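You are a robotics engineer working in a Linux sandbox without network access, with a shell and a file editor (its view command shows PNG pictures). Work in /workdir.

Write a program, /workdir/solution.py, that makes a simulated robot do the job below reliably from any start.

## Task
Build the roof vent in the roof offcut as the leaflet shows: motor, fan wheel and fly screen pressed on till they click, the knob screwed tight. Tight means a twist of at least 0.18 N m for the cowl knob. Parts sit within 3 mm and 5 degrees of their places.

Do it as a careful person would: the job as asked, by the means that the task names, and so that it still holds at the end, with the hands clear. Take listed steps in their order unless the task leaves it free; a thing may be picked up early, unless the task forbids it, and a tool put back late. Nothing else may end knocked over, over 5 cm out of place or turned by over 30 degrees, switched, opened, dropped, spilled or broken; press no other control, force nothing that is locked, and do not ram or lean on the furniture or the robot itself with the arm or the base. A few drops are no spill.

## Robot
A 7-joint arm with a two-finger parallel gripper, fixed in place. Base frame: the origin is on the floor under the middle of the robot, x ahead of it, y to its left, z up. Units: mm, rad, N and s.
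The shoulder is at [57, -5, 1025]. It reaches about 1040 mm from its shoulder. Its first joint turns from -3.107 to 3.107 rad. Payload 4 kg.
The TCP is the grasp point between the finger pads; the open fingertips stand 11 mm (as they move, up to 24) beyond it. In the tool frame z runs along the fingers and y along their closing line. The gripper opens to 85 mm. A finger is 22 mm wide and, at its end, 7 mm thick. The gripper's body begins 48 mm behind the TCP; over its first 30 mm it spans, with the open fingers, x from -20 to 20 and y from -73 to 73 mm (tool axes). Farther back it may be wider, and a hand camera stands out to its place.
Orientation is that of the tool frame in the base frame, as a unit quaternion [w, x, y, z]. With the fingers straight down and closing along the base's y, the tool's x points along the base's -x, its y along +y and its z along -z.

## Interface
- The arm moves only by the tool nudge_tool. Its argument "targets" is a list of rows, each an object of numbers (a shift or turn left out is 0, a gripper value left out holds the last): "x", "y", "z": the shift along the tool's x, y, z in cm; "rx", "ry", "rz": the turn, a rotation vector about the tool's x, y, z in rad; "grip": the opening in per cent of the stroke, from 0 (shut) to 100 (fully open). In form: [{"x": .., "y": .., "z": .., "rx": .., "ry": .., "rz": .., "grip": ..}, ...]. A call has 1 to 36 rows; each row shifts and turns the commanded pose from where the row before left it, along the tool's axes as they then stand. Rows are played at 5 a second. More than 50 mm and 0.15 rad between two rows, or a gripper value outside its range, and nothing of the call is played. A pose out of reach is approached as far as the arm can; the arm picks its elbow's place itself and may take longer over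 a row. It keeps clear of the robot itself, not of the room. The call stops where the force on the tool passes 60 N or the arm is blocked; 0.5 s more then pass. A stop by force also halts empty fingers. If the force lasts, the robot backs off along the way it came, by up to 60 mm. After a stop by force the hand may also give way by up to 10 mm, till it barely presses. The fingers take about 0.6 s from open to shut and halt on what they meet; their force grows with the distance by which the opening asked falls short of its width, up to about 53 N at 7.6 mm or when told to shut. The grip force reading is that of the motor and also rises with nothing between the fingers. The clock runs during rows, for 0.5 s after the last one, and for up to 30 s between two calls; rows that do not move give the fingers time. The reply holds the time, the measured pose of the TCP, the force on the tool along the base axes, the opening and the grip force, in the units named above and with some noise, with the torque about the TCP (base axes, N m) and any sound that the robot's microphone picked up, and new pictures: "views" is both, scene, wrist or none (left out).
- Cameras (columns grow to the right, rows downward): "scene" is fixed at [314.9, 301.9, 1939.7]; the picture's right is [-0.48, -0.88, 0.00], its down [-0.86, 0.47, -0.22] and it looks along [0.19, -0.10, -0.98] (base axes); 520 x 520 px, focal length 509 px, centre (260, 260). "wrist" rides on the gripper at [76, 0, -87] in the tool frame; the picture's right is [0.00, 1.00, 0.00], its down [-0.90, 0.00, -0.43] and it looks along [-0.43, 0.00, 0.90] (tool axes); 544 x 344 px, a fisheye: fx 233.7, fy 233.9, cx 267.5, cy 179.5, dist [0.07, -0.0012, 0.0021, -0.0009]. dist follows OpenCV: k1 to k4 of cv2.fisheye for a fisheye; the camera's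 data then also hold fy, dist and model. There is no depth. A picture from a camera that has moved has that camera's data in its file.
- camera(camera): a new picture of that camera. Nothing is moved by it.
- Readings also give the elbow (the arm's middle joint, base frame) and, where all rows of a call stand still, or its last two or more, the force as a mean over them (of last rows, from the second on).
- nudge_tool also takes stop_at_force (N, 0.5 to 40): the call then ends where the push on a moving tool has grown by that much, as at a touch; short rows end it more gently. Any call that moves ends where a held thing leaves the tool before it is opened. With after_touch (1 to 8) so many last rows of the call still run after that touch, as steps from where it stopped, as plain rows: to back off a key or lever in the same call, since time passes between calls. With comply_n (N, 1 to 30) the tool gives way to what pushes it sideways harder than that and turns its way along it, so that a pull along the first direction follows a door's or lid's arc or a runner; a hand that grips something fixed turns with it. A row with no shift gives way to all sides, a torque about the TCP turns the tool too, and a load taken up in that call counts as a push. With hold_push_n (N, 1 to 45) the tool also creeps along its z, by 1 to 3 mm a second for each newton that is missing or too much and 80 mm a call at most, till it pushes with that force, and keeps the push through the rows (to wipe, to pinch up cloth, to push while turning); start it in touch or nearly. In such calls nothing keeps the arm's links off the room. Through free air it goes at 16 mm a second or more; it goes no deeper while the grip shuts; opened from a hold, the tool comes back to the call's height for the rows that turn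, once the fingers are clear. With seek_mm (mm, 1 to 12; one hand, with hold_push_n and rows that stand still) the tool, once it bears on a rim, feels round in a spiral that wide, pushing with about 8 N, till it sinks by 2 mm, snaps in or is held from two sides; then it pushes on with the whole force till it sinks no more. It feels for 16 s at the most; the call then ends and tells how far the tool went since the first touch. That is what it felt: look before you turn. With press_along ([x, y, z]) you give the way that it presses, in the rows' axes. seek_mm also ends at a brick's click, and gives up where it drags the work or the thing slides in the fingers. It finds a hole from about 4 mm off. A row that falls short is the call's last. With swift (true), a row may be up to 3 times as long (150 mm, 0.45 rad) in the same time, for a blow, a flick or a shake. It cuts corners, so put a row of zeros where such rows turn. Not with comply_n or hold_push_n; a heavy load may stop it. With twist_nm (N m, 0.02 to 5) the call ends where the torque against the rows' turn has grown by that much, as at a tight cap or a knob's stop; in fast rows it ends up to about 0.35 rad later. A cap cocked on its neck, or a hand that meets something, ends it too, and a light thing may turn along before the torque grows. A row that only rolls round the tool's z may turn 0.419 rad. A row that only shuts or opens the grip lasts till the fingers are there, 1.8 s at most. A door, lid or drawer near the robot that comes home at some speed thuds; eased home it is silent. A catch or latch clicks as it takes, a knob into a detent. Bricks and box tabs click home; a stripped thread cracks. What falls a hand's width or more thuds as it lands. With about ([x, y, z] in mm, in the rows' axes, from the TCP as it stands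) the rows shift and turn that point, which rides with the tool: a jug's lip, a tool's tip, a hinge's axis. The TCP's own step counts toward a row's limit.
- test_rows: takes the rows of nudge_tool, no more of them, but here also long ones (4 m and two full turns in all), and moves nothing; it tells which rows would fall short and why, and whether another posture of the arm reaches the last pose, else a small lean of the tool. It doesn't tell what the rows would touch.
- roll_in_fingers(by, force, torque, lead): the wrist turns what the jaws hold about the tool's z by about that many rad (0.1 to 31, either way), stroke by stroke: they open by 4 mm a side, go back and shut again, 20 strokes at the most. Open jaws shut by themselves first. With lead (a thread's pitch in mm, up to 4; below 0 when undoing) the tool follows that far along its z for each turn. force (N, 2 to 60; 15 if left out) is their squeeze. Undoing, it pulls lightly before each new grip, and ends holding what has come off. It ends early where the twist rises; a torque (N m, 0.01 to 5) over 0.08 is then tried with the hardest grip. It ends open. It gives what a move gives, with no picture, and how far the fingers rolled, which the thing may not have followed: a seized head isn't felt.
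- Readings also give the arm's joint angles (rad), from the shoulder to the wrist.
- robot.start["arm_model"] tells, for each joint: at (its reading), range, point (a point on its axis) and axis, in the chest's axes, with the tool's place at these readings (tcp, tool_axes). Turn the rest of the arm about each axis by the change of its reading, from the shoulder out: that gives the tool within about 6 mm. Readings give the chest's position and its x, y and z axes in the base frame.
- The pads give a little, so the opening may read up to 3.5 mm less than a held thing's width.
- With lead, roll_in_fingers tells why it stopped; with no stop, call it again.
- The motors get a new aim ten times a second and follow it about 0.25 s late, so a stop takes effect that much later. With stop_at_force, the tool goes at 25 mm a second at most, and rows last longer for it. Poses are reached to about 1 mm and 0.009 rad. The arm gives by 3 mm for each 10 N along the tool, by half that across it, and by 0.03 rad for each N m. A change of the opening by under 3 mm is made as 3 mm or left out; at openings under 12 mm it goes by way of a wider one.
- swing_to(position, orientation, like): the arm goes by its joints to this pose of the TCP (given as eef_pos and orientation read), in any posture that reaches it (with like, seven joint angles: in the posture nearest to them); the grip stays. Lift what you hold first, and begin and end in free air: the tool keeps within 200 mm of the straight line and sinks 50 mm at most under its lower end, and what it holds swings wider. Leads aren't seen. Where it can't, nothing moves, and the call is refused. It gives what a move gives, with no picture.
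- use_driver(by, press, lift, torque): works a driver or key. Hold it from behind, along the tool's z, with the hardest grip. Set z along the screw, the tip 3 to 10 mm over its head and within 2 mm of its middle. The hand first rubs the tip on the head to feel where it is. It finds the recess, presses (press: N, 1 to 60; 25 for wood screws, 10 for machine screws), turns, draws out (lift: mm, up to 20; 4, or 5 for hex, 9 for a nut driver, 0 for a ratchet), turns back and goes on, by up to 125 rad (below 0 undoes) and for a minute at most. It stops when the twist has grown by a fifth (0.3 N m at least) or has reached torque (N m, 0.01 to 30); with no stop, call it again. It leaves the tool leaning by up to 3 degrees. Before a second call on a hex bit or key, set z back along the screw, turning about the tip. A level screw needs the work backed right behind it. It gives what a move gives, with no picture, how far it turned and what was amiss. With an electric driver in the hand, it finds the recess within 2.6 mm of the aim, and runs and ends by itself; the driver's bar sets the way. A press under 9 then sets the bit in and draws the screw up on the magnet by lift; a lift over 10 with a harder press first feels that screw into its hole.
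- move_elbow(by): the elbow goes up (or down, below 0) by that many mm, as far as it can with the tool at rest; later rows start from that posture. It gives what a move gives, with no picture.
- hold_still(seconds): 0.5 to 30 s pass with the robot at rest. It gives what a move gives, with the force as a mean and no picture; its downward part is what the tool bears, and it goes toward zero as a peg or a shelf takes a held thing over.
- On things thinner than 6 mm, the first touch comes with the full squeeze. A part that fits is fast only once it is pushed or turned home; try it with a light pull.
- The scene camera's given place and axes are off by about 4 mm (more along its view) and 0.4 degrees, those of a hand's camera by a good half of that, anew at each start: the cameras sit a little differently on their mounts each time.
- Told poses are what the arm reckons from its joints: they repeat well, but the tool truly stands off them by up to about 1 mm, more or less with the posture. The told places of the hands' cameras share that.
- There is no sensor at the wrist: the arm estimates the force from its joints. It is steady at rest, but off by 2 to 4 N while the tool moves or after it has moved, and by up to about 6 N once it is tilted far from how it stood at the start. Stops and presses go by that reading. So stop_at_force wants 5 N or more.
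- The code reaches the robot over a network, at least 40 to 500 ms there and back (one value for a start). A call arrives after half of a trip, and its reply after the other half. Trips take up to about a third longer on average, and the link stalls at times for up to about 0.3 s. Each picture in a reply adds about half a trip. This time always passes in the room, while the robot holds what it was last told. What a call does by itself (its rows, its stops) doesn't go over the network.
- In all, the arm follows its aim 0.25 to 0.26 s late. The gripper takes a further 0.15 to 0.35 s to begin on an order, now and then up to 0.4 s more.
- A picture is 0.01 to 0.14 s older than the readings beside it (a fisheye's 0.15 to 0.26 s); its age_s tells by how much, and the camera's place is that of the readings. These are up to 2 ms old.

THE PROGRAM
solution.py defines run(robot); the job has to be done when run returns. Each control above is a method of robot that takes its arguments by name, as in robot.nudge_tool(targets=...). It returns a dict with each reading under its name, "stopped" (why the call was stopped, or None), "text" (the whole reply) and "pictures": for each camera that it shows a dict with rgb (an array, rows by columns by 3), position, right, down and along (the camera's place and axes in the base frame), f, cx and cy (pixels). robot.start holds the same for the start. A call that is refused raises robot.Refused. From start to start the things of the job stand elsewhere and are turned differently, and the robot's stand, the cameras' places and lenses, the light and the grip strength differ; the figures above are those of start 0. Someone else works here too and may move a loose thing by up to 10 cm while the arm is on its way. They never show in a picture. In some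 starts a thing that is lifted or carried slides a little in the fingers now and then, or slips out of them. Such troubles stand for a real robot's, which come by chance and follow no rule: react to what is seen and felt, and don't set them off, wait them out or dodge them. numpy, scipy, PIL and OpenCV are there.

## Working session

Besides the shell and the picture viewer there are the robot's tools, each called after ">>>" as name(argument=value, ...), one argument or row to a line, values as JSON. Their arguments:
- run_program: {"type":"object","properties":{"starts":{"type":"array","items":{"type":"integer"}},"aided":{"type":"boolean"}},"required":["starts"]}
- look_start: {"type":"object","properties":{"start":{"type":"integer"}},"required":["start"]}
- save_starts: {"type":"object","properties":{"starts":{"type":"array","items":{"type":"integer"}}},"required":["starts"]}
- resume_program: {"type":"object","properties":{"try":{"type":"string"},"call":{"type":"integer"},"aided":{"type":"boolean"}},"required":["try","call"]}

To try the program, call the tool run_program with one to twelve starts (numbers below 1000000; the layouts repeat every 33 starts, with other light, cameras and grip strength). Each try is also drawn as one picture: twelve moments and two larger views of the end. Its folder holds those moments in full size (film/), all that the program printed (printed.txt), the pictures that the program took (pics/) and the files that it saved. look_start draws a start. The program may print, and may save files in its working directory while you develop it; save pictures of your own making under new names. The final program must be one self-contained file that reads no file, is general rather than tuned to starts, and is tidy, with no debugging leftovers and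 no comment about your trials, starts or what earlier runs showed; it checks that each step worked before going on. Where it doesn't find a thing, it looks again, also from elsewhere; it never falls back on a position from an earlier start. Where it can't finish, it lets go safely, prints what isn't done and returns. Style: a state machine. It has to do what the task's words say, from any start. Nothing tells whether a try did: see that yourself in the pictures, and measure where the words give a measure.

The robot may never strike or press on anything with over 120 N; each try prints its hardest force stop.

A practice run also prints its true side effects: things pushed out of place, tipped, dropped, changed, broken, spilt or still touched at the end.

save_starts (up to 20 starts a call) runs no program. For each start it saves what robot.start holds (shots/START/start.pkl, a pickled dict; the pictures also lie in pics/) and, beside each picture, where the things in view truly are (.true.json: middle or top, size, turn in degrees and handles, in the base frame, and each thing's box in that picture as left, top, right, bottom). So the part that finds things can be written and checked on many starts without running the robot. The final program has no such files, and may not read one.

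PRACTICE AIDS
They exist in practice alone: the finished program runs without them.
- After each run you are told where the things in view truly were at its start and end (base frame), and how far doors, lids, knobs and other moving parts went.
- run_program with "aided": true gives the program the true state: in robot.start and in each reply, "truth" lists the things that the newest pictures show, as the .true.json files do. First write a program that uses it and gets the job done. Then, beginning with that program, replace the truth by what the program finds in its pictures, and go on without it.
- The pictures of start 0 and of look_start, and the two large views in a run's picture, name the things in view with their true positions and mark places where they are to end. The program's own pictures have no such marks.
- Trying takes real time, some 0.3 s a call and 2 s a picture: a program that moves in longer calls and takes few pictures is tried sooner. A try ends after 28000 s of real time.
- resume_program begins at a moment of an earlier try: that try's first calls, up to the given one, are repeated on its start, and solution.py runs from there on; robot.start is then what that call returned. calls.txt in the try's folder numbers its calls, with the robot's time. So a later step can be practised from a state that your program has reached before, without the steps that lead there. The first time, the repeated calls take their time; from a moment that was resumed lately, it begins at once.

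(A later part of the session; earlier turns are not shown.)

```bash
cd /workdir; cat src/f_job.py
```

```text
# ---------------------------------------------------------------- the job

State = enum.Enum('State', 'UNWIND SURVEY CALIBRATE NEXT_PART SEARCH APPROACH REACH GRASP CARRY ALIGN SET_DOWN PRESS SCREW '
                           'INSPECT PUT_ASIDE SLIPPED RECOVER FINISH GIVE_UP DONE')
TRIES_PER_PART = 14
KNOB_TORQUE = 0.3       # N m; the task asks for at least 0.18
KNOB_PITCH = 1.0


class Job:
    """The state machine. Each state is the method of its name, and gives the next state."""

    def __init__(self, robot):
        self.robot = robot
        self.planner = Planner(robot.start)
        self.arm = Arm(robot, self.planner)
        self.things = self.planner.things
        self.todo, self.part = list(PARTS), None
        self.tries, self.trouble = 0, 'no progress'
        self.spots = []             # places on the bench where a part can be put down in between
        self.centre = np.eye(4)     # the vent's axis in the offcut's frame
        self.grasp_plan = self.target = None
        self.clicks_before, self.tight = 0, False

    def run(self):
        state = State.UNWIND
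        while state is not State.DONE:
            try:
                state = getattr(self, state.name.lower())()
            except Dropped:
                state = self.again(State.SLIPPED, 'it slipped out of the fingers')
            except (Blocked, self.robot.Refused) as error:
                state = State.DONE if state is State.GIVE_UP else self.again(State.RECOVER, str(error))
        names = ', '.join(part.shape.name for part in self.todo)
        print(f'Not done ({self.trouble}): {names}.' if self.todo else 'The vent is built.')

    def again(self, state, trouble):
        """Counts a setback, and goes on with `state` while there are tries left."""
        self.tries, self.trouble = self.tries + 1, trouble
        print(f'{self.part.shape.name if self.part else "setting up"}: {trouble}')
        return state if self.tries < TRIES_PER_PART else State.GIVE_UP

    # -- where things are

    @property
    def offcut(self):
        return self.things[OFFCUT.name][1]

    def seat(self, height):
        """The pose on the vent's axis at a height over the bench."""
        return self.offcut @ self.centre @ frame(Z * height)

    def put(self, shape, pose):
        self.things[shape.name] = shape, pose

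    def loose_shapes(self):
        return [shape for part in self.todo for shape in (part.shape, part.on_side) if shape]

    def stack_top(self):
        built = [part for part in PARTS if part not in self.todo]
        return max([OFFCUT_TOP] + [part.home + part.shape.skin[:, 2].max() for part in built])

    def lookout(self, azimuth):
        """A high pose near the robot from which the hand camera sees the bench."""
        return frame(self.planner.shoulder + heading(azimuth) * 470 + Z * 150, tool_turn(azimuth, 0.3))

    def find_offcut(self, view):
        levels = self.planner.shoulder[2] - np.arange(55, 340, 40)
        _, pose = max((colour_peaks(view, OFFCUT, level, 1)[0] for level in levels), key=lambda peak: peak[0])
        pose = sight(view, OFFCUT, pose, 8, 0.1, 30).pose
        found = fit([view], OFFCUT, pose, (10, 10, 30, 0, 0, 0.1))
        if found.support > 0.8 and found.count > 60 and colour_fit(view, OFFCUT, found.pose) > 0.45:
            away = heading(self.planner.azimuth(found.pose)) @ found.pose[:3, 0] > 0
            self.put(OFFCUT, found.pose @ upright(0, 0, 0, 0 if away else math.pi))
            self.planner.level = found.pose[2, 3]

    def find_leaflet(self, view):
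        for _, pose in colour_peaks(view, LEAFLET, self.planner.level):
            found = sight(view, LEAFLET, pose, 16, 0.1, 5)
            if found.support > 0.55 and found.count > 30 and apart(found.pose, self.offcut) < 400:
                self.put(LEAFLET, found.pose)
                return

    def candidates(self, view, shape):
        """The likely places of a loose part in a picture, as (score, shape, pose)."""
        found = []
        for score, pose in colour_peaks(view, shape, self.planner.level):
            if score > 0.2 and self.planner.distance(pose) < 990:
                seen = sight(view, shape, pose, 6, 0.3 if shape.period < math.pi else None)
                found.append((score * (0.4 + 0.6 * seen.support), shape, seen.pose))
        return found

    def find_parts(self, views, shapes):
        """Gives each part its best place in the pictures that no likelier thing has taken; tells the scores."""
        found = sorted((entry for view in views for shape in shapes for entry in self.candidates(view, shape)),
                       key=lambda entry: -entry[0])
        names, scores = {shape.name for shape in shapes}, {}
        for score, shape, pose in found:
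            taken = [name for name in self.things if name not in names or name in scores]
            middle = apply(pose @ inverse(shape.rest), Z * 5)
            if shape.name not in scores and not any(
                    math.dist(middle[:2], self.things[name][1][:2, 3]) < 0.8 * self.things[name][0].skin[:, 0].max() + 10
                    for name in taken if name != LEAFLET.name):
                scores[shape.name] = score
                self.put(shape, pose)
        return scores

    def register(self, view):
        """Takes the offcut's place from this picture, so that the arm's small pose errors drop out."""
        view.cover += [(part.shape, self.things[part.shape.name][1]) for part in PARTS if part not in self.todo]
        found = fit([view], OFFCUT, self.offcut, (1, 1, 0, 0, 0, 0.006), widths=(4, 3, 2, 1.5))
        if found.support > 0.6 and found.count > 15:
            self.put(OFFCUT, found.pose)

    # -- states

    def unwind(self):
        """Brings the arm into its working posture, high over the bench's edge and with the elbow up."""
        arm, azimuth = self.arm, self.planner.azimuth(self.arm.pose)
        arm.grip(85)
        arm.rise(self.lookout(azimuth)[2, 3] - arm.pose[2, 3], 40)
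        for side in (0.0, -0.3, 0.3, -0.6):
            with contextlib.suppress(self.robot.Refused):
                arm.swing(self.lookout(azimuth + side))
                break
        return State.SURVEY

    def survey(self):
        """Finds the offcut, the leaflet and the parts, with the arm in one place after another."""
        scene = View(self.robot.start['pictures']['scene'])
        middle = scene.eye + scene.camera[:3, 2] * (scene.eye[2] - self.planner.shoulder[2] + 150) / -scene.camera[2, 2]
        ahead = self.planner.azimuth(frame(middle))
        first = math.copysign(0.8, self.planner.azimuth(self.arm.pose) - ahead)
        views = [scene]
        for side in (first, 0.0, -first, -1.6 * first, 1.6 * first):
            self.arm.travel(self.lookout(ahead + side))
            views += [self.arm.look('scene'), self.arm.look()]
            for view in views[-2:] + views[:1]:
                if OFFCUT.name not in self.things:
                    self.find_offcut(view)
                if OFFCUT.name in self.things and LEAFLET.name not in self.things:
                    self.find_leaflet(view)
            if LEAFLET.name in self.things:
                scores = self.find_parts(views, [part.on_side or part.shape for part in PARTS])
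                if sum(score > 0.5 for score in scores.values()) == len(PARTS):
                    break
        if LEAFLET.name not in self.things:
            self.trouble = 'the offcut and the leaflet were not both found'
            return State.GIVE_UP
        return State.CALIBRATE

    def calibrate(self):
        """Measures the offcut and the hand camera's mount from turned views, and the height by a touch."""
        arm, views = self.arm, []
        azimuth = self.planner.azimuth(self.offcut)
        for twist, height in ((-1.7, 170), (-0.5, 130), (0.6, 170), (1.8, 130)):
            arm.travel(self.planner.within_reach(frame(apply(self.offcut, Z * height), tool_turn(azimuth + twist))))
            views.append(arm.look())
            if len(views) == 1:
                self.put(OFFCUT, sight(views[0], OFFCUT, self.offcut, 20, 0.06, 15).pose)
        mount_spread = (2.5, 2.5, 2.5, 0.005, 0.005, 0.005)
        found = fit(views, OFFCUT, self.offcut, (10, 10, 10, 0, 0, 0.05), None, mount_spread, (7, 5, 4, 3, 2, 1.5))
        if found.support < 0.75:
            del self.things[OFFCUT.name]
            return self.again(State.SURVEY, 'the offcut was not seen well')
        tips = apply(found.pose, (-78, 0, OFFCUT_TOP))
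        above = frame(tips + Z * (fingertip(0) + 9), tool_turn(azimuth))
        arm.travel(shifted(above, Z * 15))
        arm.grip(0)
        arm.go(above, step=10)
        touched = arm.feel(shifted(above, -Z * 18))
        error = arm.pose[2, 3] - fingertip(0) - tips[2]
        arm.rise(25)
        if touched and abs(error) < 6:
            for view in views:
                view.camera = view.told
            found = fit(views, OFFCUT, shifted(found.pose, Z * error), (10, 10, 0.1, 0, 0, 0.05), None, mount_spread)
        arm.mount = inverse(views[0].told) @ views[0].camera
        for shape, pose in list(self.things.values()):
            self.put(shape, shifted(pose, Z * (found.pose[2, 3] - self.planner.level)))
        self.put(OFFCUT, found.pose)
        self.planner.level = found.pose[2, 3]
        corners = [self.things[shape.name][1][:2, 3] for shape in (SEAL, BODY, OFFCUT) if shape.name in self.things]
        self.spots = [np.average(corners, 0, weights) for weights in itertools.product((3, 1, 0), repeat=len(corners))
                      if sum(weights)]
        return State.NEXT_PART

    def next_part(self):
        if not self.todo:
            return State.FINISH
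        self.part, self.tries, self.clicks_before = self.todo[0], 0, self.arm.clicks
        return State.APPROACH if self.part.shape.name in self.things else State.SEARCH

    def search(self):
        """Looks for the part anew, from high up and from several sides."""
        name = self.part.shape.name
        azimuth = self.planner.azimuth(self.things.pop(name)[1] if name in self.things else self.offcut)
        shapes = [shape for shape in self.loose_shapes() if shape.name == name]
        self.arm.grip(85)
        views = []
        for side in (0.0, -0.7, 0.7):
            self.arm.travel(self.lookout(azimuth + side))
            views += [self.arm.look(), self.arm.look('scene')]
            score = self.find_parts(views, shapes).get(name, 0)
            if score > 0.5:
                break
        return State.APPROACH if score > 0.3 else self.again(State.SEARCH, 'it was not found')

    def free_spots(self, shape, near):
        """The places on the bench with room for a part, the nearest first."""
        radius = max(np.abs(shape.skin[:, :2]).max(), 30)
        outline = np.concatenate([circle(radius * share, 8) for share in (1.0, 0.65, 0.3)])
        return [spot for spot in sorted(self.spots, key=lambda spot: math.dist(spot, near[:2, 3]))
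                if not self.planner.collides(outline + (*spot, self.planner.level), 12, [shape.name])]

    def plan(self, shape, pose):
        """Chooses the grasp and where the part goes with it: to its seat, or first to a free spot."""
        part, planner = self.part, self.planner
        yaws = np.arange(0, 2 * math.pi, math.pi / 8)
        spots = [[upright(*spot, planner.level, yaw) for yaw in yaws] for spot in self.free_spots(shape, pose)]

        def ways():
            if shape is part.shape:
                seats = [self.seat(part.loose) @ upright(0, 0, 0, yaw) for yaw in yaws[::4 if part.hold.radius else 1]]
                yield upright_grasps(part, part.hold.leans), seats, self.hover_height() - part.loose
                for standing in spots:
                    if planner.transfer(part, standing[0], upright_grasps(part, (0.0,)), seats, 25):
                        yield upright_grasps(part, np.arange(0, 1, 0.16)), standing, 25
                return
            steep = side_grasps(part, (0.6, 0.78, 0.96))
            for standing in spots:
                yield steep, standing, 25
            for standing in spots:
                yield side_grasps(part, (0.0, 0.25, -0.25, 0.5, -0.5)), [
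                    spot @ shape.rest for spot in standing
                    if planner.transfer(part, spot @ shape.rest, steep[2:], standing, 25)], 25

        return next(filter(None, (planner.transfer(part, pose, *way) for way in ways())), None)

    def hover_height(self):
        return self.stack_top() + 10

    def on_offcut(self, pose):
        return OFFCUT.holds(self.offcut, [np.r_[pose[:2, 3], self.planner.level + 20]], 0)[0] or apart(pose, self.offcut) < 80

    def view_pose(self, shape, pose, tool, above):
        """The tool's pose for a look at a part, with the fingertips that far above its top."""
        top = apply(pose, shape.skin)[:, 2].max()
        return self.planner.within_reach(shifted(tool, Z * (top + above + 24 - tool[2, 3])), self.planner.easy_span + 8)

    def approach(self):
        """Goes over the part, finds it exactly and plans how to take it."""
        shape, pose = self.things[self.part.shape.name]
        middle = (pose @ inverse(shape.rest))[:3, 3]
        self.arm.grip(self.part.hold.opening)
        self.arm.travel(self.view_pose(shape, pose, frame(middle, tool_turn(self.planner.azimuth(pose))), 55))
        view = self.arm.look()
        found = sight(view, shape, pose, 16)
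        if found.support < 0.55 or colour_fit(view, shape, found.pose) < 0.3:
            shapes = [other for other in self.loose_shapes() if other.name == shape.name]
            seen = self.find_parts([view], shapes).get(shape.name, 0) > 0.45
            return self.again(State.APPROACH if seen else State.SEARCH, 'it is not where it was')
        self.put(shape, found.pose)
        if not self.on_offcut(found.pose):
            self.spots.append((found.pose @ inverse(shape.rest))[:2, 3])
        plan = self.plan(shape, found.pose)
        if plan is None:
            return self.again(State.SEARCH, 'no grasp has room and is in reach')
        self.grasp_plan, self.target = plan
        return State.REACH

    def still_there(self):
        """Looks at the part from close by and updates its pose; tells whether it is where it was."""
        shape, pose = self.things[self.part.shape.name]
        found = sight(self.arm.look(), shape, pose, 4, 0.05)
        if found.support < 0.5 or apart(found.pose, pose) > 4:
            return False
        self.put(shape, found.pose)
        return True

    def grasp_tool(self):
        return self.things[self.part.shape.name][1] @ self.grasp_plan

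    def reach(self):
        """Takes the open fingers down round the part."""
        arm = self.arm
        arm.travel(self.view_pose(*self.things[self.part.shape.name], self.grasp_tool(), 10))
        if not self.still_there():
            return self.again(State.APPROACH, 'it has been moved')
        tool = self.grasp_tool()
        arm.go(frame(np.r_[tool[:2, 3], min(arm.pose[2, 3] - 3, tool[2, 3] + 45)], tool[:3, :3]), step=10)
        if arm.feel(shifted(tool, Z * 1.5), 9, 5) and arm.pose[2, 3] > tool[2, 3] + 4:
            return self.again(State.RECOVER, 'the fingers met something')
        return State.GRASP if self.still_there() else self.again(State.RECOVER, 'it has been moved')

    def grasp(self):
        """Grips the part and lifts it a little."""
        arm = self.arm
        arm.settle(self.grasp_tool())
        arm.grip(0)
        if abs(arm.gap - self.part.hold.width) > 4:
            return self.again(State.RECOVER, 'the grip missed')
        arm.hold(*self.things[self.part.shape.name])
        arm.rise(20, 7)
        return State.CARRY if self.check_hold(arm.look()) else self.again(State.PUT_ASIDE, 'it sits badly in the fingers')

    def check_hold(self, view):
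        """Updates the part's pose in the fingers; tells whether it was seen there."""
        shape, in_hand = self.arm.held
        found = sight_in_hand(view, shape, self.arm.pose, self.arm.pose @ in_hand)
        if found.support > 0.45:
            self.arm.held = shape, inverse(self.arm.pose) @ found.pose
        self.put(shape, self.arm.pose @ self.arm.held[1])
        return found.support > 0.45

    def tool_for(self, pose):
        return pose @ inverse(self.arm.held[1])

    def carry_to(self, pose):
        self.arm.travel(self.planner.within_reach(self.tool_for(pose), self.planner.easy_span + 15))

    def carry(self):
        """Takes the part over its seat, or sets it on the bench as planned."""
        arm, part = self.arm, self.part
        if self.on_offcut(self.target):
            self.carry_to(shifted(self.target, Z * (self.hover_height() - part.loose)))
            return State.ALIGN
        self.carry_to(shifted(self.target, Z * 20))
        if self.check_hold(arm.look()):
            arm.go(shifted(self.tool_for(self.target), Z * 10), step=10)
        arm.feel(shifted(self.tool_for(self.target), -Z * 6))
        self.put(arm.held[0] if tilt_of(self.target) > 1 else part.shape, self.target)
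        arm.grip(part.hold.opening)
        arm.rise(40)
        return State.APPROACH

    def align(self):
        """Brings the part just over its seat, looking at both till they stay in line."""
        arm, part = self.arm, self.part
        for step in range(4):
            view = arm.look()
            if not self.check_hold(view):
                return self.again(State.PUT_ASIDE, 'it sits badly in the fingers')
            now = arm.pose @ arm.held[1]
            view.cover.append((part.shape, now))
            self.register(view)
            yaw = yaw_of(inverse(self.offcut) @ now)
            self.target = self.seat(part.clear) @ upright(0, 0, 0, yaw - wrap(yaw, QUARTER) * bool(part.hold.radius))
            goal = shifted(self.tool_for(self.target), Z * 6)
            if step and arm.error(goal) < 2.5:
                break
            arm.go(shifted(goal, Z * max(3, arm.pose[2, 3] - goal[2, 3])), goal, step=10)
        arm.go(shifted(goal, -Z * 3))
        arm.settle(shifted(goal, -Z * 3))
        return State.SET_DOWN

    def set_down(self):
        """Lowers the part by feel till it bears, and lets go."""
        arm, part = self.arm, self.part
        shape, in_hand = arm.held

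        def too_high():
            return (arm.pose @ in_hand)[2, 3] - self.planner.level - part.loose

        for force in (6, 9):
            arm.feel(shifted(self.tool_for(self.target), Z * (part.loose - part.clear - 7)), force)
            if too_high() < 3:
                break
        if too_high() >= 3:
            arm.seek()
        if too_high() >= 3:
            arm.rise(part.clear + 8 - part.loose - too_high(), 5)
            return self.again(State.ALIGN, 'it did not go down onto its seat')
        self.put(shape, arm.pose @ in_hand)
        arm.grip(part.hold.width + 12)
        if shape is KNOB:
            return State.SCREW
        arm.rise(shape.skin[:, 2].max() - part.hold.low + 8)
        return State.PRESS if part.press and arm.clicks == self.clicks_before else State.INSPECT

    def press(self):
        """Pushes the part home with the fingertips."""
        arm, (opening, height) = self.arm, self.part.press
        bearing = self.seat(self.part.loose + height)[:3, 3]
        clear = self.part.shape.skin[:, 2].max() - height + 12
        above = frame(bearing + Z * (fingertip(opening) + clear), tool_turn(twist_and_tilt(arm.pose)[0]))
        rotation = self.planner.within_reach(above, self.planner.easy_span + 12)[:3, :3]
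        lower_edge = -rotation[:, 0] * np.clip(rotation[2, 0] * 150, -11, 11)
        tool = frame(bearing - rotation[:, 2] * fingertip(opening) - lower_edge, rotation)
        arm.grip(opening)
        arm.go(shifted(tool, Z * clear), shifted(tool, Z * 7), step=10)
        arm.settle(shifted(tool, Z * 6), 1.5)
        arm.feel(shifted(tool, -Z * 8))
        if arm.pose[2, 3] - tool[2, 3] < 4 and arm.clicks == self.clicks_before:
            arm.push_till_click()
        arm.rise(clear)
        return State.INSPECT

    def screw(self):
        """Turns the knob down its stud till the twist is reached."""
        arm, part = self.arm, self.part
        tips = self.seat(part.loose + part.hold.low)[:3, 3]
        tool = frame(tips + Z * fingertip(part.hold.width), tool_turn(self.planner.azimuth(self.offcut)))
        arm.settle(self.planner.within_reach(tool, self.planner.easy_span + 19))
        top, self.tight = arm.pose[2, 3], False
        for _ in range(4):
            reply = arm.note(self.robot.roll_in_fingers(by=16, force=20, torque=KNOB_TORQUE, lead=KNOB_PITCH))
            if reply['stopped']:
                self.tight = 'twist' in reply['stopped']
                break
        print('screwed', top - arm.pose[2, 3], self.tight)
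        arm.grip(60)
        arm.rise(30)
        return State.INSPECT

    def inspect(self):
        """Checks from above that the part sits in its place."""
        arm, part = self.arm, self.part
        shape, pose = self.things[part.shape.name]
        home = self.seat(part.home) @ upright(0, 0, 0, yaw_of(inverse(self.offcut) @ pose))
        arm.grip(60)
        arm.travel(self.view_pose(shape, home, frame(home[:3, 3], tool_turn(self.planner.azimuth(home))), 35))
        view = arm.look()
        level = sight(view, shape, home, 4, 0.1 if part.hold.radius else None)
        found = plainest([level, fit([view], shape, level.pose, (3, 3, 2, 0.05, 0.05, 0.05 * bool(shape.period)))])
        self.put(shape, found.pose)
        view.cover.append((shape, found.pose))
        self.register(view)
        off = inverse(self.seat(part.home)) @ found.pose
        yaw = abs(wrap(yaw_of(off), QUARTER)) if part.hold.radius else 0
        placed = found.support > 0.45 and math.hypot(*off[:2, 3]) < (1.5 if shape is SEAL else 2.5) \
            and abs(off[2, 3]) < 3 and tilt_of(off) < 0.05 and yaw < 0.03
        if not placed:
            return self.again(State.APPROACH, 'it is not in its place')
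        if part.press and arm.clicks == self.clicks_before:
            return self.again(State.PRESS, 'it has not clicked')
        if shape in (BODY, SCREEN):
            self.centre = self.centre @ frame(off[:3, 3] * (1, 1, 0))
        self.put(shape, home)
        self.todo.remove(part)
        return State.NEXT_PART

    def put_aside(self):
        """Sets the held part down on a free spot of the bench, however it hangs in the fingers."""
        arm = self.arm
        shape, in_hand = arm.held
        now = arm.pose @ in_hand
        spot = next(iter(self.free_spots(shape, now)), now[:2, 3])
        down = shifted(now, np.r_[spot - now[:2, 3], self.planner.level - apply(now, shape.skin)[:, 2].min()])
        self.carry_to(shifted(down, Z * 30))
        arm.feel(shifted(arm.pose, -Z * 55), 6, 4)
        self.put(shape, upright(*spot, self.planner.level, yaw_of(now @ inverse(shape.rest))) @ shape.rest)
        arm.grip(self.part.hold.opening)
        arm.rise(60)
        return State.APPROACH

    def slipped(self):
        """A part that is still caught by its tip is put aside; one that fell is looked for below the hand."""
        arm = self.arm
        shape, in_hand = arm.held
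        now = arm.pose @ in_hand
        if apart(now, self.offcut) < 10:
            arm.grip(self.part.hold.opening)
            arm.rise(40)
            return State.INSPECT
        if arm.gap > 2:
            arm.hold(shape, shifted(now, -Z * (shape.skin[:, 2].max() - self.part.hold.low - 10)))
            return State.PUT_ASIDE
        arm.held = None
        self.put(shape, upright(*now[:2, 3], self.planner.level, yaw_of(now @ inverse(shape.rest))) @ shape.rest)
        arm.rise(50)
        return State.APPROACH

    def recover(self):
        """Frees the hand after a setback."""
        arm = self.arm
        if self.part and not arm.held:
            arm.grip(self.part.hold.opening)
        arm.rise(40)
        if not self.part:
            return State.UNWIND
        return State.PUT_ASIDE if arm.held else State.APPROACH if self.part.shape.name in self.things else State.SEARCH

    def finish(self):
        self.arm.grip(85)
        self.arm.travel(self.lookout(self.planner.azimuth(self.offcut)))
        return State.DONE

    def give_up(self):
        """Lets go of what is held, on the bench, and takes the hand clear."""
        if self.arm.held:
            with contextlib.suppress(Dropped, Blocked):
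                self.put_aside()
        self.arm.grip(max(self.arm.gap, 55))
        self.arm.rise(80)
        return State.DONE


def run(robot):
    Job(robot).run()
```

```bash
cd /workdir; cat dev/wrap.py dev/ed.py dev/log.sh dev/lib.py; ls runs; ls runs/015* | head -30
```

```text
# ======================================================================== development wrapper
import pickle as _pk, time as _tm, traceback as _tb
np.set_printoptions(precision=2, suppress=True, linewidth=200)
_SKIP = ('t:', 'eef', 'orient', 'force:', 'wrist_t', 'finger_gap', 'gripper_f', 'joint', 'elbow', 'chest')
_G = dict(n=0, truth={}, job=None, state='', calls=0, t=0)
_run = run

def _td(t):
    t = t['things'] if isinstance(t, dict) else t
    return {x['name']: x for x in t or []}

class _Robot:
    def __init__(s, r): s._r = r; s.start = r.start; s.Refused = r.Refused
    def __getattr__(s, name):
        f = getattr(s._r, name)
        def call(**kw):
            _G['calls'] += 1
            try: d = f(**kw)
            except s.Refused as e: print('      REFUSED', name, str(e)[:300]); raise
            x = [l[:220] for l in d['text'].split('\n') if l and not l.startswith(_SKIP)]
            _G['t'] = d.get('t', _G['t'])
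            if name == 'camera':
                _G['n'] += 1; _G['truth'] = _td(d.get('truth')); j = _G['job']
                p = d['pictures'][kw['camera']]; p = dict(p, rgb=None, png=cv2.imencode('.png', p['rgb'])[1])
                _pk.dump(dict(pic=p, pose=j.arm.pose, gap=j.arm.gap, mount=j.arm.mount, truth=_G['truth'], level=j.planner.level, state=_G['state'],
                              part=j.part.shape.name if j.part else None, held=j.arm.held[1] if j.arm.held else None,
                              things={k: v[1] for k, v in j.things.items()}), open(f"v{_G['n']:03d}.pkl", 'wb'))
                print(f"      [{_G['calls']}] picture v{_G['n']:03d} {kw['camera']}")
            else:
                o = {k: v for k, v in kw.items() if k not in ('targets', 'position', 'orientation', 'like', 'press_along')}
                r = kw.get('targets', [])
                print(f"      [{_G['calls']}] t{d['t']:.0f} {name[:5]} {len(r) or ''}{' g%.0f' % (r[0]['grip'] * .85) if r and 'grip' in r[0] else ''} {o or ''} p{d['eef_pos']} F{d['force']} gap {d['finger_gap']} q{np.round(d['joint angles'], 1).tolist()}", d['stopped'] or '', x or '')
            return d
        return call

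def _cmp(shape, pose):
    t = _G['truth'].get(shape.name)
    c = apply(pose, Z * shape.skin[:, 2].max() / 2)
    s = f"c{c.round(1)} yaw {math.degrees(yaw_of(pose @ inverse(shape.rest))):.1f} tilt {math.degrees(tilt_of(pose)):.1f}"
    return s + (f" | true {t['centre']} yaw {t.get('yaw')} tilt {t.get('tilt')} err {(c - t['centre']).round(1)}" if t else '')

_fit = fit
def fit(views, shape, *a, **k):
    f = _fit(views, shape, *a, **k)
    if _G['state'] not in ('survey', 'search'): print(f"    fit {shape.name} sup {f.support:.2f}/{f.count}", _cmp(shape, f.pose))
    return f

def _state(name):
    f = getattr(Job, name)
    def g(self):
        _G['job'] = self; _G['state'] = name
        print(f"== {name} {self.part.shape.name if self.part else ''} t{_G['t']:.0f} call {_G['calls']}"); t0 = _tm.process_time()
        r = f(self)
        if name in ('survey', 'search'):
            for sh, p in self.things.values(): print('    thing', sh.name, _cmp(sh, p))
        if name == 'calibrate': print('    mount', self.arm.mount[:3, 3], turn_of(self.arm.mount[:3, :3]) * 1000, 'level', self.planner.level)
        if name == 'approach' and r is State.REACH:
            for tag, T in (('pick', self.things[self.part.shape.name][1] @ self.grasp_plan), ('put', self.target @ self.grasp_plan)):
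                print(f"    plan {tag} {T[:3, 3].round(0)} lean {math.pi - tilt_of(T):.2f} span {self.planner.span(T):.0f} q{self.planner.posture(T)[0].round(1)}")
        print(f"    cpu {_tm.process_time() - t0:.1f}")
        return r
    setattr(Job, name, g)
for _s in State:
    if _s is not State.DONE: _state(_s.name.lower())

def run(robot):
    try: _run(_Robot(robot))
    except Exception: print(_tb.format_exc())
    print('END t', _G['t'], 'calls', _G['calls'], 'pictures', _G['n'])
def sub(path, a, b, n=1):
    s=open(path).read(); assert s.count(a)>=1,(path,a); open(path,'w').write(s.replace(a,b,n))
def method(path, name, text, indent='    '):
    """replace a def (up to the next def/class/comment line of same or lower indent)"""
    import re
    s=open(path).read(); i=s.index(f'\n{indent}def {name}(')+1
    m=re.search(r'\n\n+(?=( {0,%d})(def |class |# --|@))'%len(indent), s[i:]); j=i+m.start() if m else len(s.rstrip('\n'))
    open(path,'w').write(s[:i]+text.strip('\n')+s[j:])
G,M,V,P,A,J=['/workdir/src/'+n for n in ('a_geometry.py','b_models.py','c_vision.py','d_planning.py','e_arm.py','f_job.py')]
#!/bin/bash
# log.sh run from-pattern lines
sed -n "/$2/,\$p" /workdir/runs/$1/printed.txt | grep -v '    cpu\|picture v' | sed "s/stopped in row \([0-9]*\): the force on the tool changed.*/TOUCH \1/; s/'mean force: [^']*',\? \?//; s/\[\]$//; s/^ *//" | cut -c1-${4:-200} | head -${3:-60}
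import glob,pickle,json,time,sys
for _f in sorted(glob.glob('/workdir/src/[a-z]_*.py')): exec(compile(open(_f).read(),_f,'exec'),globals())
np.set_printoptions(precision=2,suppress=True,linewidth=200)
SH=dict(seal=SEAL,body=BODY,motor=MOTOR_ON_SIDE,wheel=WHEEL,screen=SCREEN,cowl=COWL,knob=KNOB,offcut=OFFCUT,leaflet=LEAFLET)
def tdict(t):
    t=t['things'] if isinstance(t,dict) else t
    return {x['name'].split()[-1]:x for x in t or []}
def qR(q): return Rotation.from_quat([q[1],q[2],q[3],q[0]]).as_matrix()
def overlay(view,items,s=3,crop=None,text=''):
    im=cv2.resize(view.picture['rgb'][:,:,::-1],None,fx=s,fy=s,interpolation=cv2.INTER_CUBIC)
    for sh,pose in items:
        pts,px,n=view.edges(sh,pose)
        if len(px)==0: continue
        off,ok=view.nearest_edges(px,n,1.5)
        for u,o,k in zip(px,off,ok):
            cv2.circle(im,(int((u[0]+.5)*s*16-8),int((u[1]+.5)*s*16-8)),16,(0,255,0) if k and abs(o)<1 else (0,0,255),-1,cv2.LINE_AA,4)
    if crop: im=im[int(crop[1]*s):int(crop[3]*s),int(crop[0]*s):int(crop[2]*s)].copy()
    cv2.putText(im,text,(4,14),0,0.5,(0,255,255),1)
    return im
def tile(ims,cols,out='/tmp/a.png'):
    H=max(i.shape[0] for i in ims);W=max(i.shape[1] for i in ims); cols=min(cols,len(ims))
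    M=np.zeros((H*((len(ims)+cols-1)//cols),W*cols,3),np.uint8)
    for k,i in enumerate(ims): M[k//cols*H:k//cols*H+i.shape[0],k%cols*W:k%cols*W+i.shape[1]]=i
    cv2.imwrite(out,M)
SHAPES={s.name:s for s in (SEAL,BODY,MOTOR,WHEEL,SCREEN,COWL,KNOB,OFFCUT,LEAFLET)}
def load(path):
    d=pickle.load(open(path,'rb')); p=d['pic']; p['rgb']=cv2.imdecode(p['png'],1)
    d['view']=View(p,[(hand_shape(round(d['gap'])),d['pose'])],d['mount']) if p.get('model')=='fisheye' else View(p)
    return d
def crop_at(view,pt,half):
    u,v=view.project(np.asarray(pt,float)); u=np.clip(u,half,view.width-half); v=np.clip(v,half,view.height-half); return (int(u-half),int(v-half),int(u+half),int(v+half))
003_start0
004_start0
005_start0
006_start0
007_start0
008_start0
009_start0
010_start0
011_start0
013_start0
014_start0
014_start3
015_start0
015_start2
015_start3
runs/015_start0:
calls.txt
film
film.png
pics
printed.txt
solution.py
v001.pkl
v002.pkl
v003.pkl
v004.pkl
v005.pkl
v006.pkl
v007.pkl
v008.pkl
v009.pkl
v010.pkl
v011.pkl
v012.pkl
v013.pkl
v014.pkl
v015.pkl
v016.pkl
v017.pkl
v018.pkl
v019.pkl
v020.pkl
v021.pkl
v022.pkl
v023.pkl
```

View /workdir/start0/pics/000_scene.png

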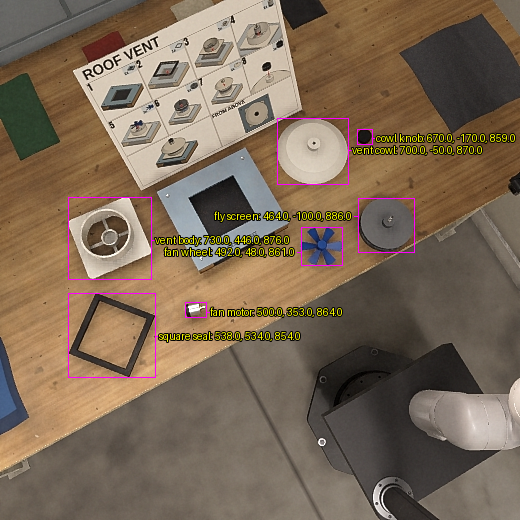

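View /workdir/runs/015_start0/film.png

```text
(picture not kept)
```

```bash
cd /workdir; dev/log.sh 015_start0 'next_part vent cowl' 90 260; echo; dev/log.sh 015_start3 'approach cowl knob' 70 260
```

```text
== next_part vent cowl t341 call 225
== approach cowl knob t341 call 225
[226] t343 nudge 1 g54  p[663.8, 199.5, 1045.9] F[-0.5, -1.0, -0.9] gap 54.1 q[0.4, 0.9, 0.5, 0.5, -0.4, 1.8, 0.1]  
[227] t348 nudge 19  p[671.2, -171.9, 945.3] F[-1.0, -0.6, -0.6] gap 54.1 q[-0.1, 0.9, 0.6, 0.8, -0.4, 1.5, 0.2]  
fit cowl knob sup 0.78/50 c[ 668.7 -168.9  858.1] yaw 0.0 tilt 0.0 | true [670.0, -170.0, 859.0] yaw 87.0 tilt 0 err [-1.3  1.1 -0.9]
plan pick [ 669. -169.  875.] lean 0.00 span 652 q[-0.3  0.9  0.   1.  -0.   1.3  0. ]
plan put [ 663.  200. 1018.] lean 0.00 span 704 q[ 0.3  0.9  0.   0.6 -0.   1.7 -0.2]
== reach cowl knob t348 call 228
[229] t350 nudge 6  p[668.8, -168.9, 901.3] F[-0.8, -1.7, 0.0] gap 54.1 q[-0.0, 0.9, 0.6, 1.0, -0.5, 1.4, 0.3]  
fit cowl knob sup 0.72/50 c[ 668.6 -169.1  858.1] yaw 0.0 tilt 0.0 | true [670.0, -170.0, 859.0] yaw 87.0 tilt 0 err [-1.4  0.9 -0.9]
[231] t351 nudge 2  p[668.7, -169.0, 897.7] F[-0.4, 0.3, -0.5] gap 54.1 q[-0.0, 0.9, 0.6, 1.0, -0.5, 1.4, 0.3]  
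[232] t353 nudge 5 {'stop_at_force': 9} p[668.4, -169.1, 877.3] F[-1.1, -0.4, -0.8] gap 54.1 q[-0.1, 0.9, 0.6, 1.0, -0.5, 1.3, 0.3]  
fit cowl knob sup 0.76/50 c[ 668.9 -169.3  858.1] yaw 0.0 tilt 0.0 | true [670.0, -170.0, 859.0] yaw 87.0 tilt 0 err [-1.1  0.7 -0.9]
== grasp cowl knob t353 call 233
[234] t354 nudge 2  p[669.4, -169.4, 875.7] F[-1.5, -0.9, -0.8] gap 54.1 q[-0.1, 0.9, 0.6, 1.0, -0.5, 1.3, 0.3]  
[235] t356 nudge 2  p[668.4, -168.9, 875.7] F[-1.5, -0.3, -1.6] gap 54.1 q[-0.1, 0.9, 0.6, 1.0, -0.5, 1.3, 0.3]  
[236] t357 nudge 1 g0  p[668.3, -169.0, 875.3] F[-0.9, -0.5, -0.9] gap 31.2 q[-0.1, 0.9, 0.6, 1.0, -0.5, 1.3, 0.3]  
[237] t359 nudge 4  p[668.2, -168.7, 895.8] F[-1.7, -0.1, -0.5] gap 31.2 q[-0.1, 0.9, 0.6, 1.0, -0.4, 1.4, 0.3]  
fit cowl knob sup 0.64/28 c[ 668.6 -168.9  878.6] yaw -0.0 tilt 0.0 | true [669.0, -170.0, 880.0] yaw 87.0 tilt 0 err [-0.4  1.1 -1.4]
fit cowl knob sup 0.68/28 c[ 668.3 -168.8  878.2] yaw -0.0 tilt 0.2 | true [669.0, -170.0, 880.0] yaw 87.0 tilt 0 err [-0.7  1.2 -1.8]
fit cowl knob sup 0.76/33 c[ 672.4 -169.9  881.9] yaw 0.1 tilt 16.2 | true [669.0, -170.0, 880.0] yaw 87.0 tilt 0 err [3.4 0.1 1.9]
== carry cowl knob t359 call 238
[239] t364 nudge 19  p[663.3, 200.3, 1031.9] F[-0.5, -0.7, -0.6] gap 31.2 q[0.4, 0.9, 0.5, 0.5, -0.4, 1.8, -0.1]  
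== align cowl knob t364 call 239
fit cowl knob sup 0.82/28 c[ 663.4  200.4 1014.7] yaw 22.5 tilt 0.2 | true [664.0, 200.0, 1016.0] yaw 109.0 tilt 0 err [-0.6  0.4 -1.3]
fit cowl knob sup 0.82/28 c[ 663.3  200.4 1014.4] yaw 22.5 tilt 0.4 | true [664.0, 200.0, 1016.0] yaw 109.0 tilt 0 err [-0.7  0.4 -1.6]
fit cowl knob sup 0.94/33 c[ 664.9  200.9 1015.7] yaw 22.7 tilt 20.9 | true [664.0, 200.0, 1016.0] yaw 109.0 tilt 0 err [ 0.9  0.9 -0.3]
fit roof offcut sup 1.00/37 c[663.6 200.4 869.6] yaw -0.0 tilt 0.0 | true [665.0, 200.0, 870.0] yaw -90.0 tilt 0 err [-1.4  0.4 -0.4]
[241] t366 nudge 3  p[662.6, 199.0, 1029.0] F[-1.0, 0.3, -0.8] gap 31.2 q[0.4, 0.9, 0.5, 0.6, -0.4, 1.7, -0.1]  
fit cowl knob sup 0.82/28 c[ 663.5  199.4 1011.8] yaw 22.5 tilt 0.4 | true [664.0, 199.0, 1013.0] yaw 109.0 tilt 0 err [-0.5  0.4 -1.2]
fit cowl knob sup 0.79/28 c[ 662.9  199.3 1011. ] yaw 22.5 tilt 0.2 | true [664.0, 199.0, 1013.0] yaw 109.0 tilt 0 err [-1.1  0.3 -2. ]
fit cowl knob sup 0.83/36 c[ 667.   199.7 1014.7] yaw 22.4 tilt 16.2 | true [664.0, 199.0, 1013.0] yaw 109.0 tilt 0 err [3.  0.7 1.7]
fit roof offcut sup 1.00/37 c[663.9 200.7 869.6] yaw -0.0 tilt 0.0 | true [665.0, 200.0, 870.0] yaw -90.0 tilt 0 err [-1.1  0.7 -0.4]
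[243] t368 nudge 2  p[663.3, 200.7, 1025.5] F[-1.6, 0.4, -0.9] gap 31.2 q[0.4, 0.9, 0.5, 0.6, -0.4, 1.7, -0.1]  
[244] t369 nudge 2  p[662.1, 199.3, 1027.0] F[-1.9, 0.4, -1.3] gap 31.2 q[0.4, 0.9, 0.5, 0.6, -0.4, 1.7, -0.1]  
[245] t370 nudge 2  p[662.1, 199.5, 1026.0] F[-1.8, 0.1, -1.1] gap 31.2 q[0.5, 0.9, 0.5, 0.6, -0.4, 1.7, -0.0]  
== set_down cowl knob t370 call 245
[246] t372 nudge 8 {'stop_at_force': 6} p[663.3, 199.5, 1018.2] F[-0.9, 0.5, 0.2] gap 31.2 q[0.5, 0.9, 0.5, 0.6, -0.4, 1.7, -0.0] TOUCH 8
[247] t373 nudge 1 g44  p[663.3, 199.5, 1018.2] F[-1.3, 0.4, 0.1] gap 43.9 q[0.5, 0.9, 0.5, 0.6, -0.4, 1.7, -0.0]  
== screw cowl knob t373 call 247
[248] t375 nudge 3  p[663.6, 199.3, 1018.8] F[-1.6, -1.5, -0.4] gap 43.9 q[0.4, 0.9, 0.5, 0.6, -0.4, 1.7, 0.1]  
[249] t376 nudge 2  p[663.4, 200.4, 1018.6] F[-1.4, 0.3, -1.4] gap 43.9 q[0.4, 0.9, 0.5, 0.6, -0.4, 1.7, 0.1]  
[250] t442 roll_  {'by': 16, 'force': 20, 'torque': 0.3, 'lead': 1.0} p[663.9, 199.5, 1015.7] F[0.3, -0.7, -0.8] gap 47.6 q[0.4, 0.9, 0.5, 0.6, -0.4, 1.7, -2.8]  ['fingers rolled: 15.533', 'strokes: 6']
[251] t503 roll_  {'by': 16, 'force': 20, 'torque': 0.3, 'lead': 1.0} p[665.7, 200.4, 1014.9] F[-0.8, 0.6, -0.1] gap 47.6 q[0.4, 0.9, 0.4, 0.6, -0.3, 1.7, -2.7]  ['fingers rolled: 12.392', 'strokes: 5']
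[252] t570 roll_  {'by': 16, 'force': 20, 'torque': 0.3, 'lead': 1.0} p[664.9, 200.3, 1015.5] F[-1.0, 0.1, -1.6] gap 47.6 q[0.3, 0.9, -0.0, 0.6, 0.0, 1.7, -0.1] the twist at the wrist rose to the torque asked for ['fingers rolled: 9.634', 'strokes: 6', 'stoppe
screwed 3.1000000000000227 True
[253] t571 nudge 1 g60  p[664.9, 200.2, 1015.5] F[-1.0, 0.0, -1.7] gap 59.5 q[0.3, 0.9, -0.0, 0.6, 0.0, 1.7, -0.1]  
[254] t572 nudge 3  p[664.7, 200.0, 1045.4] F[-0.8, -1.0, -0.2] gap 59.5 q[0.3, 0.9, -0.0, 0.4, 0.0, 1.8, -0.1]  
== inspect cowl knob t572 call 254
[255] t573 nudge 1 g60  p[664.7, 199.9, 1045.5] F[-0.9, -1.1, -0.3] gap 59.5 q[0.3, 0.9, -0.0, 0.4, 0.0, 1.8, -0.1]  
[256] t575 nudge 4  p[663.3, 201.0, 1062.8] F[-0.2, -0.6, -0.8] gap 59.5 q[0.3, 0.9, -0.0, 0.4, 0.0, 1.8, -0.0]  
fit cowl knob sup 0.88/50 c[664.4 200.7 995.1] yaw 22.4 tilt 0.0 | true [665.0, 200.0, 997.0] yaw 104.0 tilt 0 err [-0.6  0.7 -1.9]
fit cowl knob sup 0.88/50 c[663.8 200.5 994. ] yaw 22.4 tilt 0.8 | true [665.0, 200.0, 997.0] yaw 104.0 tilt 0 err [-1.2  0.5 -3. ]
fit roof offcut sup 0.97/38 c[663.9 200.6 869.6] yaw -0.0 tilt 0.0 | true [665.0, 200.0, 870.0] yaw -90.0 tilt 0 err [-1.1  0.6 -0.4]
== next_part cowl knob t575 call 257
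== finish cowl knob t575 call 257
[258] t576 nudge 1 g85  p[663.3, 201.0, 1062.6] F[-0.2, -0.6, -0.9] gap 85.3 q[0.3, 0.9, -0.0, 0.4, 0.0, 1.8, -0.0]  
[259] t580 nudge 12  p[505.8, 148.7, 1174.2] F[-1.6, -0.3, 0.0] gap 85.3 q[0.3, 0.2, -0.1, 1.3, 0.0, 1.4, -0.0]  
The vent is built.
END t 579.5 calls 259 pictures 60

== approach cowl knob t450 call 243
[244] t452 nudge 1 g54  p[716.3, 151.8, 1045.8] F[0.2, -0.4, 0.5] gap 53.9 q[0.3, 0.9, 0.3, 0.4, -0.2, 1.7, 0.1]  
[245] t457 nudge 20  p[504.3, -199.2, 947.5] F[0.6, 1.6, 0.6] gap 53.9 q[-0.1, 0.5, 0.5, 1.5, -0.2, 1.1, 0.2]  
fit cowl knob sup 0.74/50 c[ 496.7 -208.7  858.6] yaw 0.0 tilt 0.0 | true [497.0, -209.0, 859.0] yaw 129.0 tilt 0 err [-0.3  0.3 -0.4]
plan pick [ 495. -208.  877.] lean 0.15 span 464 q[-0.4  0.5  0.   1.8  0.   0.7 -0.1]
plan put [ 714.  151. 1020.] lean 0.15 span 694 q[ 0.2  0.8  0.   0.7 -0.   1.5  0. ]
== reach cowl knob t457 call 246
[247] t460 nudge 6  p[494.6, -207.1, 900.3] F[1.2, 1.5, 1.1] gap 53.9 q[-0.1, 0.5, 0.5, 1.8, -0.3, 0.8, 0.2]  
fit cowl knob sup 0.78/50 c[ 496.5 -209.   858.6] yaw 0.0 tilt 0.0 | true [497.0, -209.0, 859.0] yaw 129.0 tilt 0 err [-0.5 -0.  -0.4]
[249] t462 nudge 2  p[494.2, -208.2, 898.2] F[0.6, 1.6, 0.1] gap 53.9 q[-0.1, 0.5, 0.4, 1.8, -0.3, 0.8, 0.2]  
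[250] t464 nudge 4 {'stop_at_force': 9} p[494.9, -207.7, 878.0] F[1.4, 2.2, 0.4] gap 53.9 q[-0.1, 0.5, 0.4, 1.8, -0.3, 0.7, 0.2]  
fit cowl knob sup 0.76/50 c[ 496.9 -209.   858.6] yaw 0.0 tilt 0.0 | true [497.0, -209.0, 859.0] yaw 129.0 tilt 0 err [-0.1 -0.  -0.4]
== grasp cowl knob t464 call 251
[252] t466 nudge 2  p[494.9, -207.7, 877.4] F[1.9, 2.0, 0.8] gap 53.9 q[-0.1, 0.5, 0.4, 1.8, -0.3, 0.7, 0.2]  
[253] t468 nudge 1 g0  p[495.0, -207.6, 877.6] F[1.9, 2.0, 0.7] gap 31.7 q[-0.1, 0.5, 0.4, 1.8, -0.3, 0.7, 0.2]  
[254] t470 nudge 4  p[494.8, -208.1, 897.8] F[-0.8, 1.0, -0.5] gap 31.7 q[-0.1, 0.5, 0.4, 1.8, -0.3, 0.8, 0.2]  
fit cowl knob sup 0.60/30 c[ 496.7 -209.   878.7] yaw 0.0 tilt 0.0 | true [497.0, -210.0, 880.0] yaw 129.0 tilt 0 err [-0.3  1.  -1.3]
fit cowl knob sup 0.60/30 c[ 496.6 -209.   878.5] yaw 0.0 tilt 0.3 | true [497.0, -210.0, 880.0] yaw 129.0 tilt 0 err [-0.4  1.  -1.5]
fit cowl knob sup 0.95/40 c[ 497.8 -209.6  881.1] yaw 0.2 tilt 18.5 | true [497.0, -210.0, 880.0] yaw 129.0 tilt 0 err [0.8 0.4 1.1]
== carry cowl knob t470 call 255
[256] t476 nudge 21  p[708.0, 149.7, 1030.8] F[-0.6, -0.2, 0.0] gap 31.7 q[0.3, 0.6, 0.2, 1.3, -0.2, 0.9, 0.2]  
== align cowl knob t476 call 256
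fit cowl knob sup 0.95/40 c[ 716.4  152.3 1016.2] yaw 44.9 tilt 0.2 | true [716.0, 152.0, 1015.0] yaw 173.0 tilt 19 err [0.4 0.3 1.2]
fit roof offcut sup 1.00/30 c[715.  150.9 870.1] yaw -0.1 tilt 0.0 | true [715.0, 150.0, 870.0] yaw -90.0 tilt 0 err [-0.   0.9  0.1]
[258] t479 nudge 3  p[707.7, 148.9, 1026.8] F[-0.2, 0.2, -0.4] gap 31.7 q[0.3, 0.6, 0.2, 1.3, -0.2, 0.8, 0.2]  
fit cowl knob sup 0.95/40 c[ 715.9  151.4 1012. ] yaw 44.8 tilt 0.1 | true [716.0, 151.0, 1011.0] yaw 173.0 tilt 19 err [-0.1  0.4  1. ]
fit roof offcut sup 1.00/30 c[714.9 150.8 870.1] yaw -0.1 tilt 0.0 | true [715.0, 150.0, 870.0] yaw -90.0 tilt 0 err [-0.1  0.8  0.1]
[260] t481 nudge 2  p[707.5, 148.7, 1024.8] F[-0.1, -0.3, 0.2] gap 31.7 q[0.3, 0.6, 0.2, 1.3, -0.2, 0.8, 0.2]  
== set_down cowl knob t481 call 260
[261] t483 nudge 8 {'stop_at_force': 6} p[707.3, 148.5, 1024.8] F[-0.4, -0.1, 0.3] gap 31.7 q[0.3, 0.6, 0.2, 1.3, -0.2, 0.8, 0.2] TOUCH 4
[262] t485 nudge 8 {'stop_at_force': 9} p[707.2, 148.4, 1024.7] F[-0.5, -0.6, 1.0] gap 31.7 q[0.3, 0.6, 0.2, 1.3, -0.2, 0.8, 0.2] TOUCH 5
[263] t492 nudge 5 {'hold_push_n': 10, 'seek_mm': 4} p[705.4, 148.1, 1017.4] F[1.2, -0.9, 1.3] gap 31.7 q[0.3, 0.6, 0.2, 1.3, -0.2, 0.8, 0.2] stopped in row 5: it sank and bears again, or is held from two sides; the commanded pose is now the measured one ['the
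[264] t494 nudge 5 {'hold_push_n': 2} p[705.3, 148.1, 1017.4] F[1.3, -0.4, 2.6] gap 31.7 q[0.3, 0.6, 0.2, 1.3, -0.2, 0.8, 0.2]  
[265] t496 nudge 1 g44  p[705.2, 148.2, 1016.0] F[0.5, -0.6, 0.3] gap 44.4 q[0.3, 0.6, 0.2, 1.3, -0.2, 0.8, 0.2]  
== screw cowl knob t496 call 265
[266] t498 nudge 5  p[715.9, 151.7, 1019.2] F[-0.6, 1.3, 0.8] gap 44.4 q[0.2, 1.0, 0.2, 0.3, -0.2, 1.8, 0.0]  
[267] t564 roll_  {'by': 16, 'force': 20, 'torque': 0.3, 'lead': 1.0} p[713.8, 151.3, 1021.8] F[-0.2, -0.2, -0.7] gap 46.0 q[0.3, 1.0, 0.3, 0.2, -0.2, 1.8, -2.8]  ['fingers rolled: 15.359', 'strokes: 6']
[268] t625 roll_  {'by': 16, 'force': 20, 'torque': 0.3, 'lead': 1.0} p[714.3, 151.6, 1025.6] F[0.0, 0.2, -0.5] gap 47.3 q[0.2, 1.1, 0.2, 0.0, -0.1, 2.0, -2.6]  ['fingers rolled: 12.566', 'strokes: 5']
[269] t628 roll_  {'by': 16, 'force': 20, 'torque': 0.3, 'lead': 1.0} p[714.5, 146.7, 1036.9] F[1.0, 1.8, 1.5] gap 0.0 q[0.2, 1.1, 0.2, 0.0, -0.2, 2.0, -2.6] the grip shut on nothing ['fingers rolled: 0.0', 'strokes: 0', 'stopped: the grip shut on nothing']
screwed -17.700000000000045 False
[270] t630 nudge 1 g60  p[715.3, 146.0, 1036.1] F[0.7, 1.2, 0.0] gap 60.5 q[0.2, 1.1, 0.2, 0.0, -0.2, 2.0, -2.6]  
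[271] t631 nudge 3  p[715.3, 146.3, 1066.9] F[-0.8, 0.8, -0.1] gap 60.5 q[0.2, 1.0, 0.2, 0.1, -0.1, 2.0, -2.6]  
== inspect cowl knob t631 call 271
[272] t632 nudge 1 g60  p[715.4, 146.3, 1066.7] F[-0.8, 0.9, 0.0] gap 60.5 q[0.2, 1.0, 0.2, 0.1, -0.1, 2.0, -2.6]  
[273] t639 nudge 26  p[715.2, 151.5, 1063.2] F[-0.7, 0.4, 0.1] gap 60.5 q[0.2, 0.9, 0.0, 0.4, -0.0, 1.7, 0.0]  
fit cowl knob sup 0.80/50 c[710.1 150.4 995.6] yaw 44.6 tilt 0.0 | true [714.0, 151.0, 1003.0] yaw 38.0 tilt 4 err [-3.9 -0.6 -7.4]
fit cowl knob sup 0.88/50 c[712.5 151.  999.6] yaw 44.6 tilt 4.1 | true [714.0, 151.0, 1003.0] yaw 38.0 tilt 4 err [-1.5  0.  -3.4]
fit roof offcut sup 0.92/39 c[714.8 150.9 870.1] yaw -0.1 tilt 0.0 | true [715.0, 150.0, 870.0] yaw -90.0 tilt 0 err [-0.2  0.9  0.1]
cowl knob: it is not in its place
== approach cowl knob t639 call 274
[275] t641 nudge 1 g54  p[715.2, 151.4, 1063.0] F[-0.7, 0.4, 0.1] gap 54.3 q[0.2, 0.9, 0.0, 0.4, -0.0, 1.7, 0.0]  
[276] t643 nudge 4  p[710.4, 150.5, 1083.2] F[0.7, 0.7, 1.3] gap 54.3 q[0.2, 0.9, 0.0, 0.4, -0.0, 1.7, 0.0]  
fit cowl knob sup 0.82/50 c[711.1 150.9 995.6] yaw 44.6 tilt 0.0 | true [714.0, 151.0, 1003.0] yaw 38.0 tilt 4 err [-2.9 -0.1 -7.4]
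plan pick [ 707.  150. 1015.] lean 0.30 span 640 q[ 0.2  0.7  0.   1.  -0.   1.1  0. ]
plan put [ 711.  150. 1021.] lean 0.30 span 647 q[ 0.2  0.7  0.   1.  -0.   1.2  0. ]
== reach cowl knob t643 call 277
[278] t646 nudge 6  p[707.4, 149.5, 1038.1] F[1.6, -0.4, 0.1] gap 54.3 q[0.2, 0.7, 0.0, 1.0, -0.0, 1.2, 0.0]  
fit cowl knob sup 0.62/50 c[713.6 151.1 995.6] yaw 44.6 tilt 0.0 | true [714.0, 151.0, 1003.0] yaw 38.0 tilt 4 err [-0.4  0.1 -7.4]
[280] t648 nudge 2  p[708.6, 150.1, 1035.1] F[1.7, -0.4, 0.6] gap 54.3 q[0.2, 0.7, 0.0, 1.0, -0.0, 1.2, 0.0]  
[281] t650 nudge 4 {'stop_at_force': 9} p[709.8, 149.8, 1016.9] F[0.2, -0.3, -0.4] gap 54.3 q[0.2, 0.7, 0.0, 1.0, -0.0, 1.1, 0.1]  
fit cowl knob sup 0.48/50 c[713.3 151.1 995.6] yaw 44.6 tilt 0.0 | true [714.0, 151.0, 1003.0] yaw 38.0 tilt 4 err [-0.7  0.1 -7.4]
cowl knob: it has been moved
== recover cowl knob t650 call 282
[283] t652 nudge 1 g54  p[709.7, 149.8, 1017.2] F[0.2, -0.4, -0.4] gap 54.3 q[0.2, 0.7, 0.0, 1.0, -0.0, 1.1, 0.1]  
[284] t654 nudge 4  p[709.6, 150.1, 1057.1] F[0.9, -0.4, 0.3] gap 54.3 q[0.2, 0.7, 0.0, 0.9, -0.0, 1.2, 0.0]  
== approach cowl knob t654 call 284
[285] t655 nudge 1 g54  p[709.5, 150.2, 1056.9] F[0.9, -0.4, 0.3] gap 54.3 q[0.2, 0.7, 0.0, 0.9, -0.0, 1.2, 0.0]  
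[286] t657 nudge 5  p[713.3, 150.5, 1083.1] F[0.3, 0.4, 2.2] gap 54.3 q[0.2, 0.9, 0.0, 0.4, -0.0, 1.7, 0.0]  
fit cowl knob sup 0.86/50 c[711.2 150.8 995.6] yaw 44.6 tilt 0.0 | true [714.0, 151.0, 1003.0] yaw 38.0 tilt 4 err [-2.8 -0.2 -7.4]
plan pick [ 707.  150. 1015.] lean 0.30 span 640 q[ 0.2  0.7  0.   1.  -0.   1.1  0. ]
```

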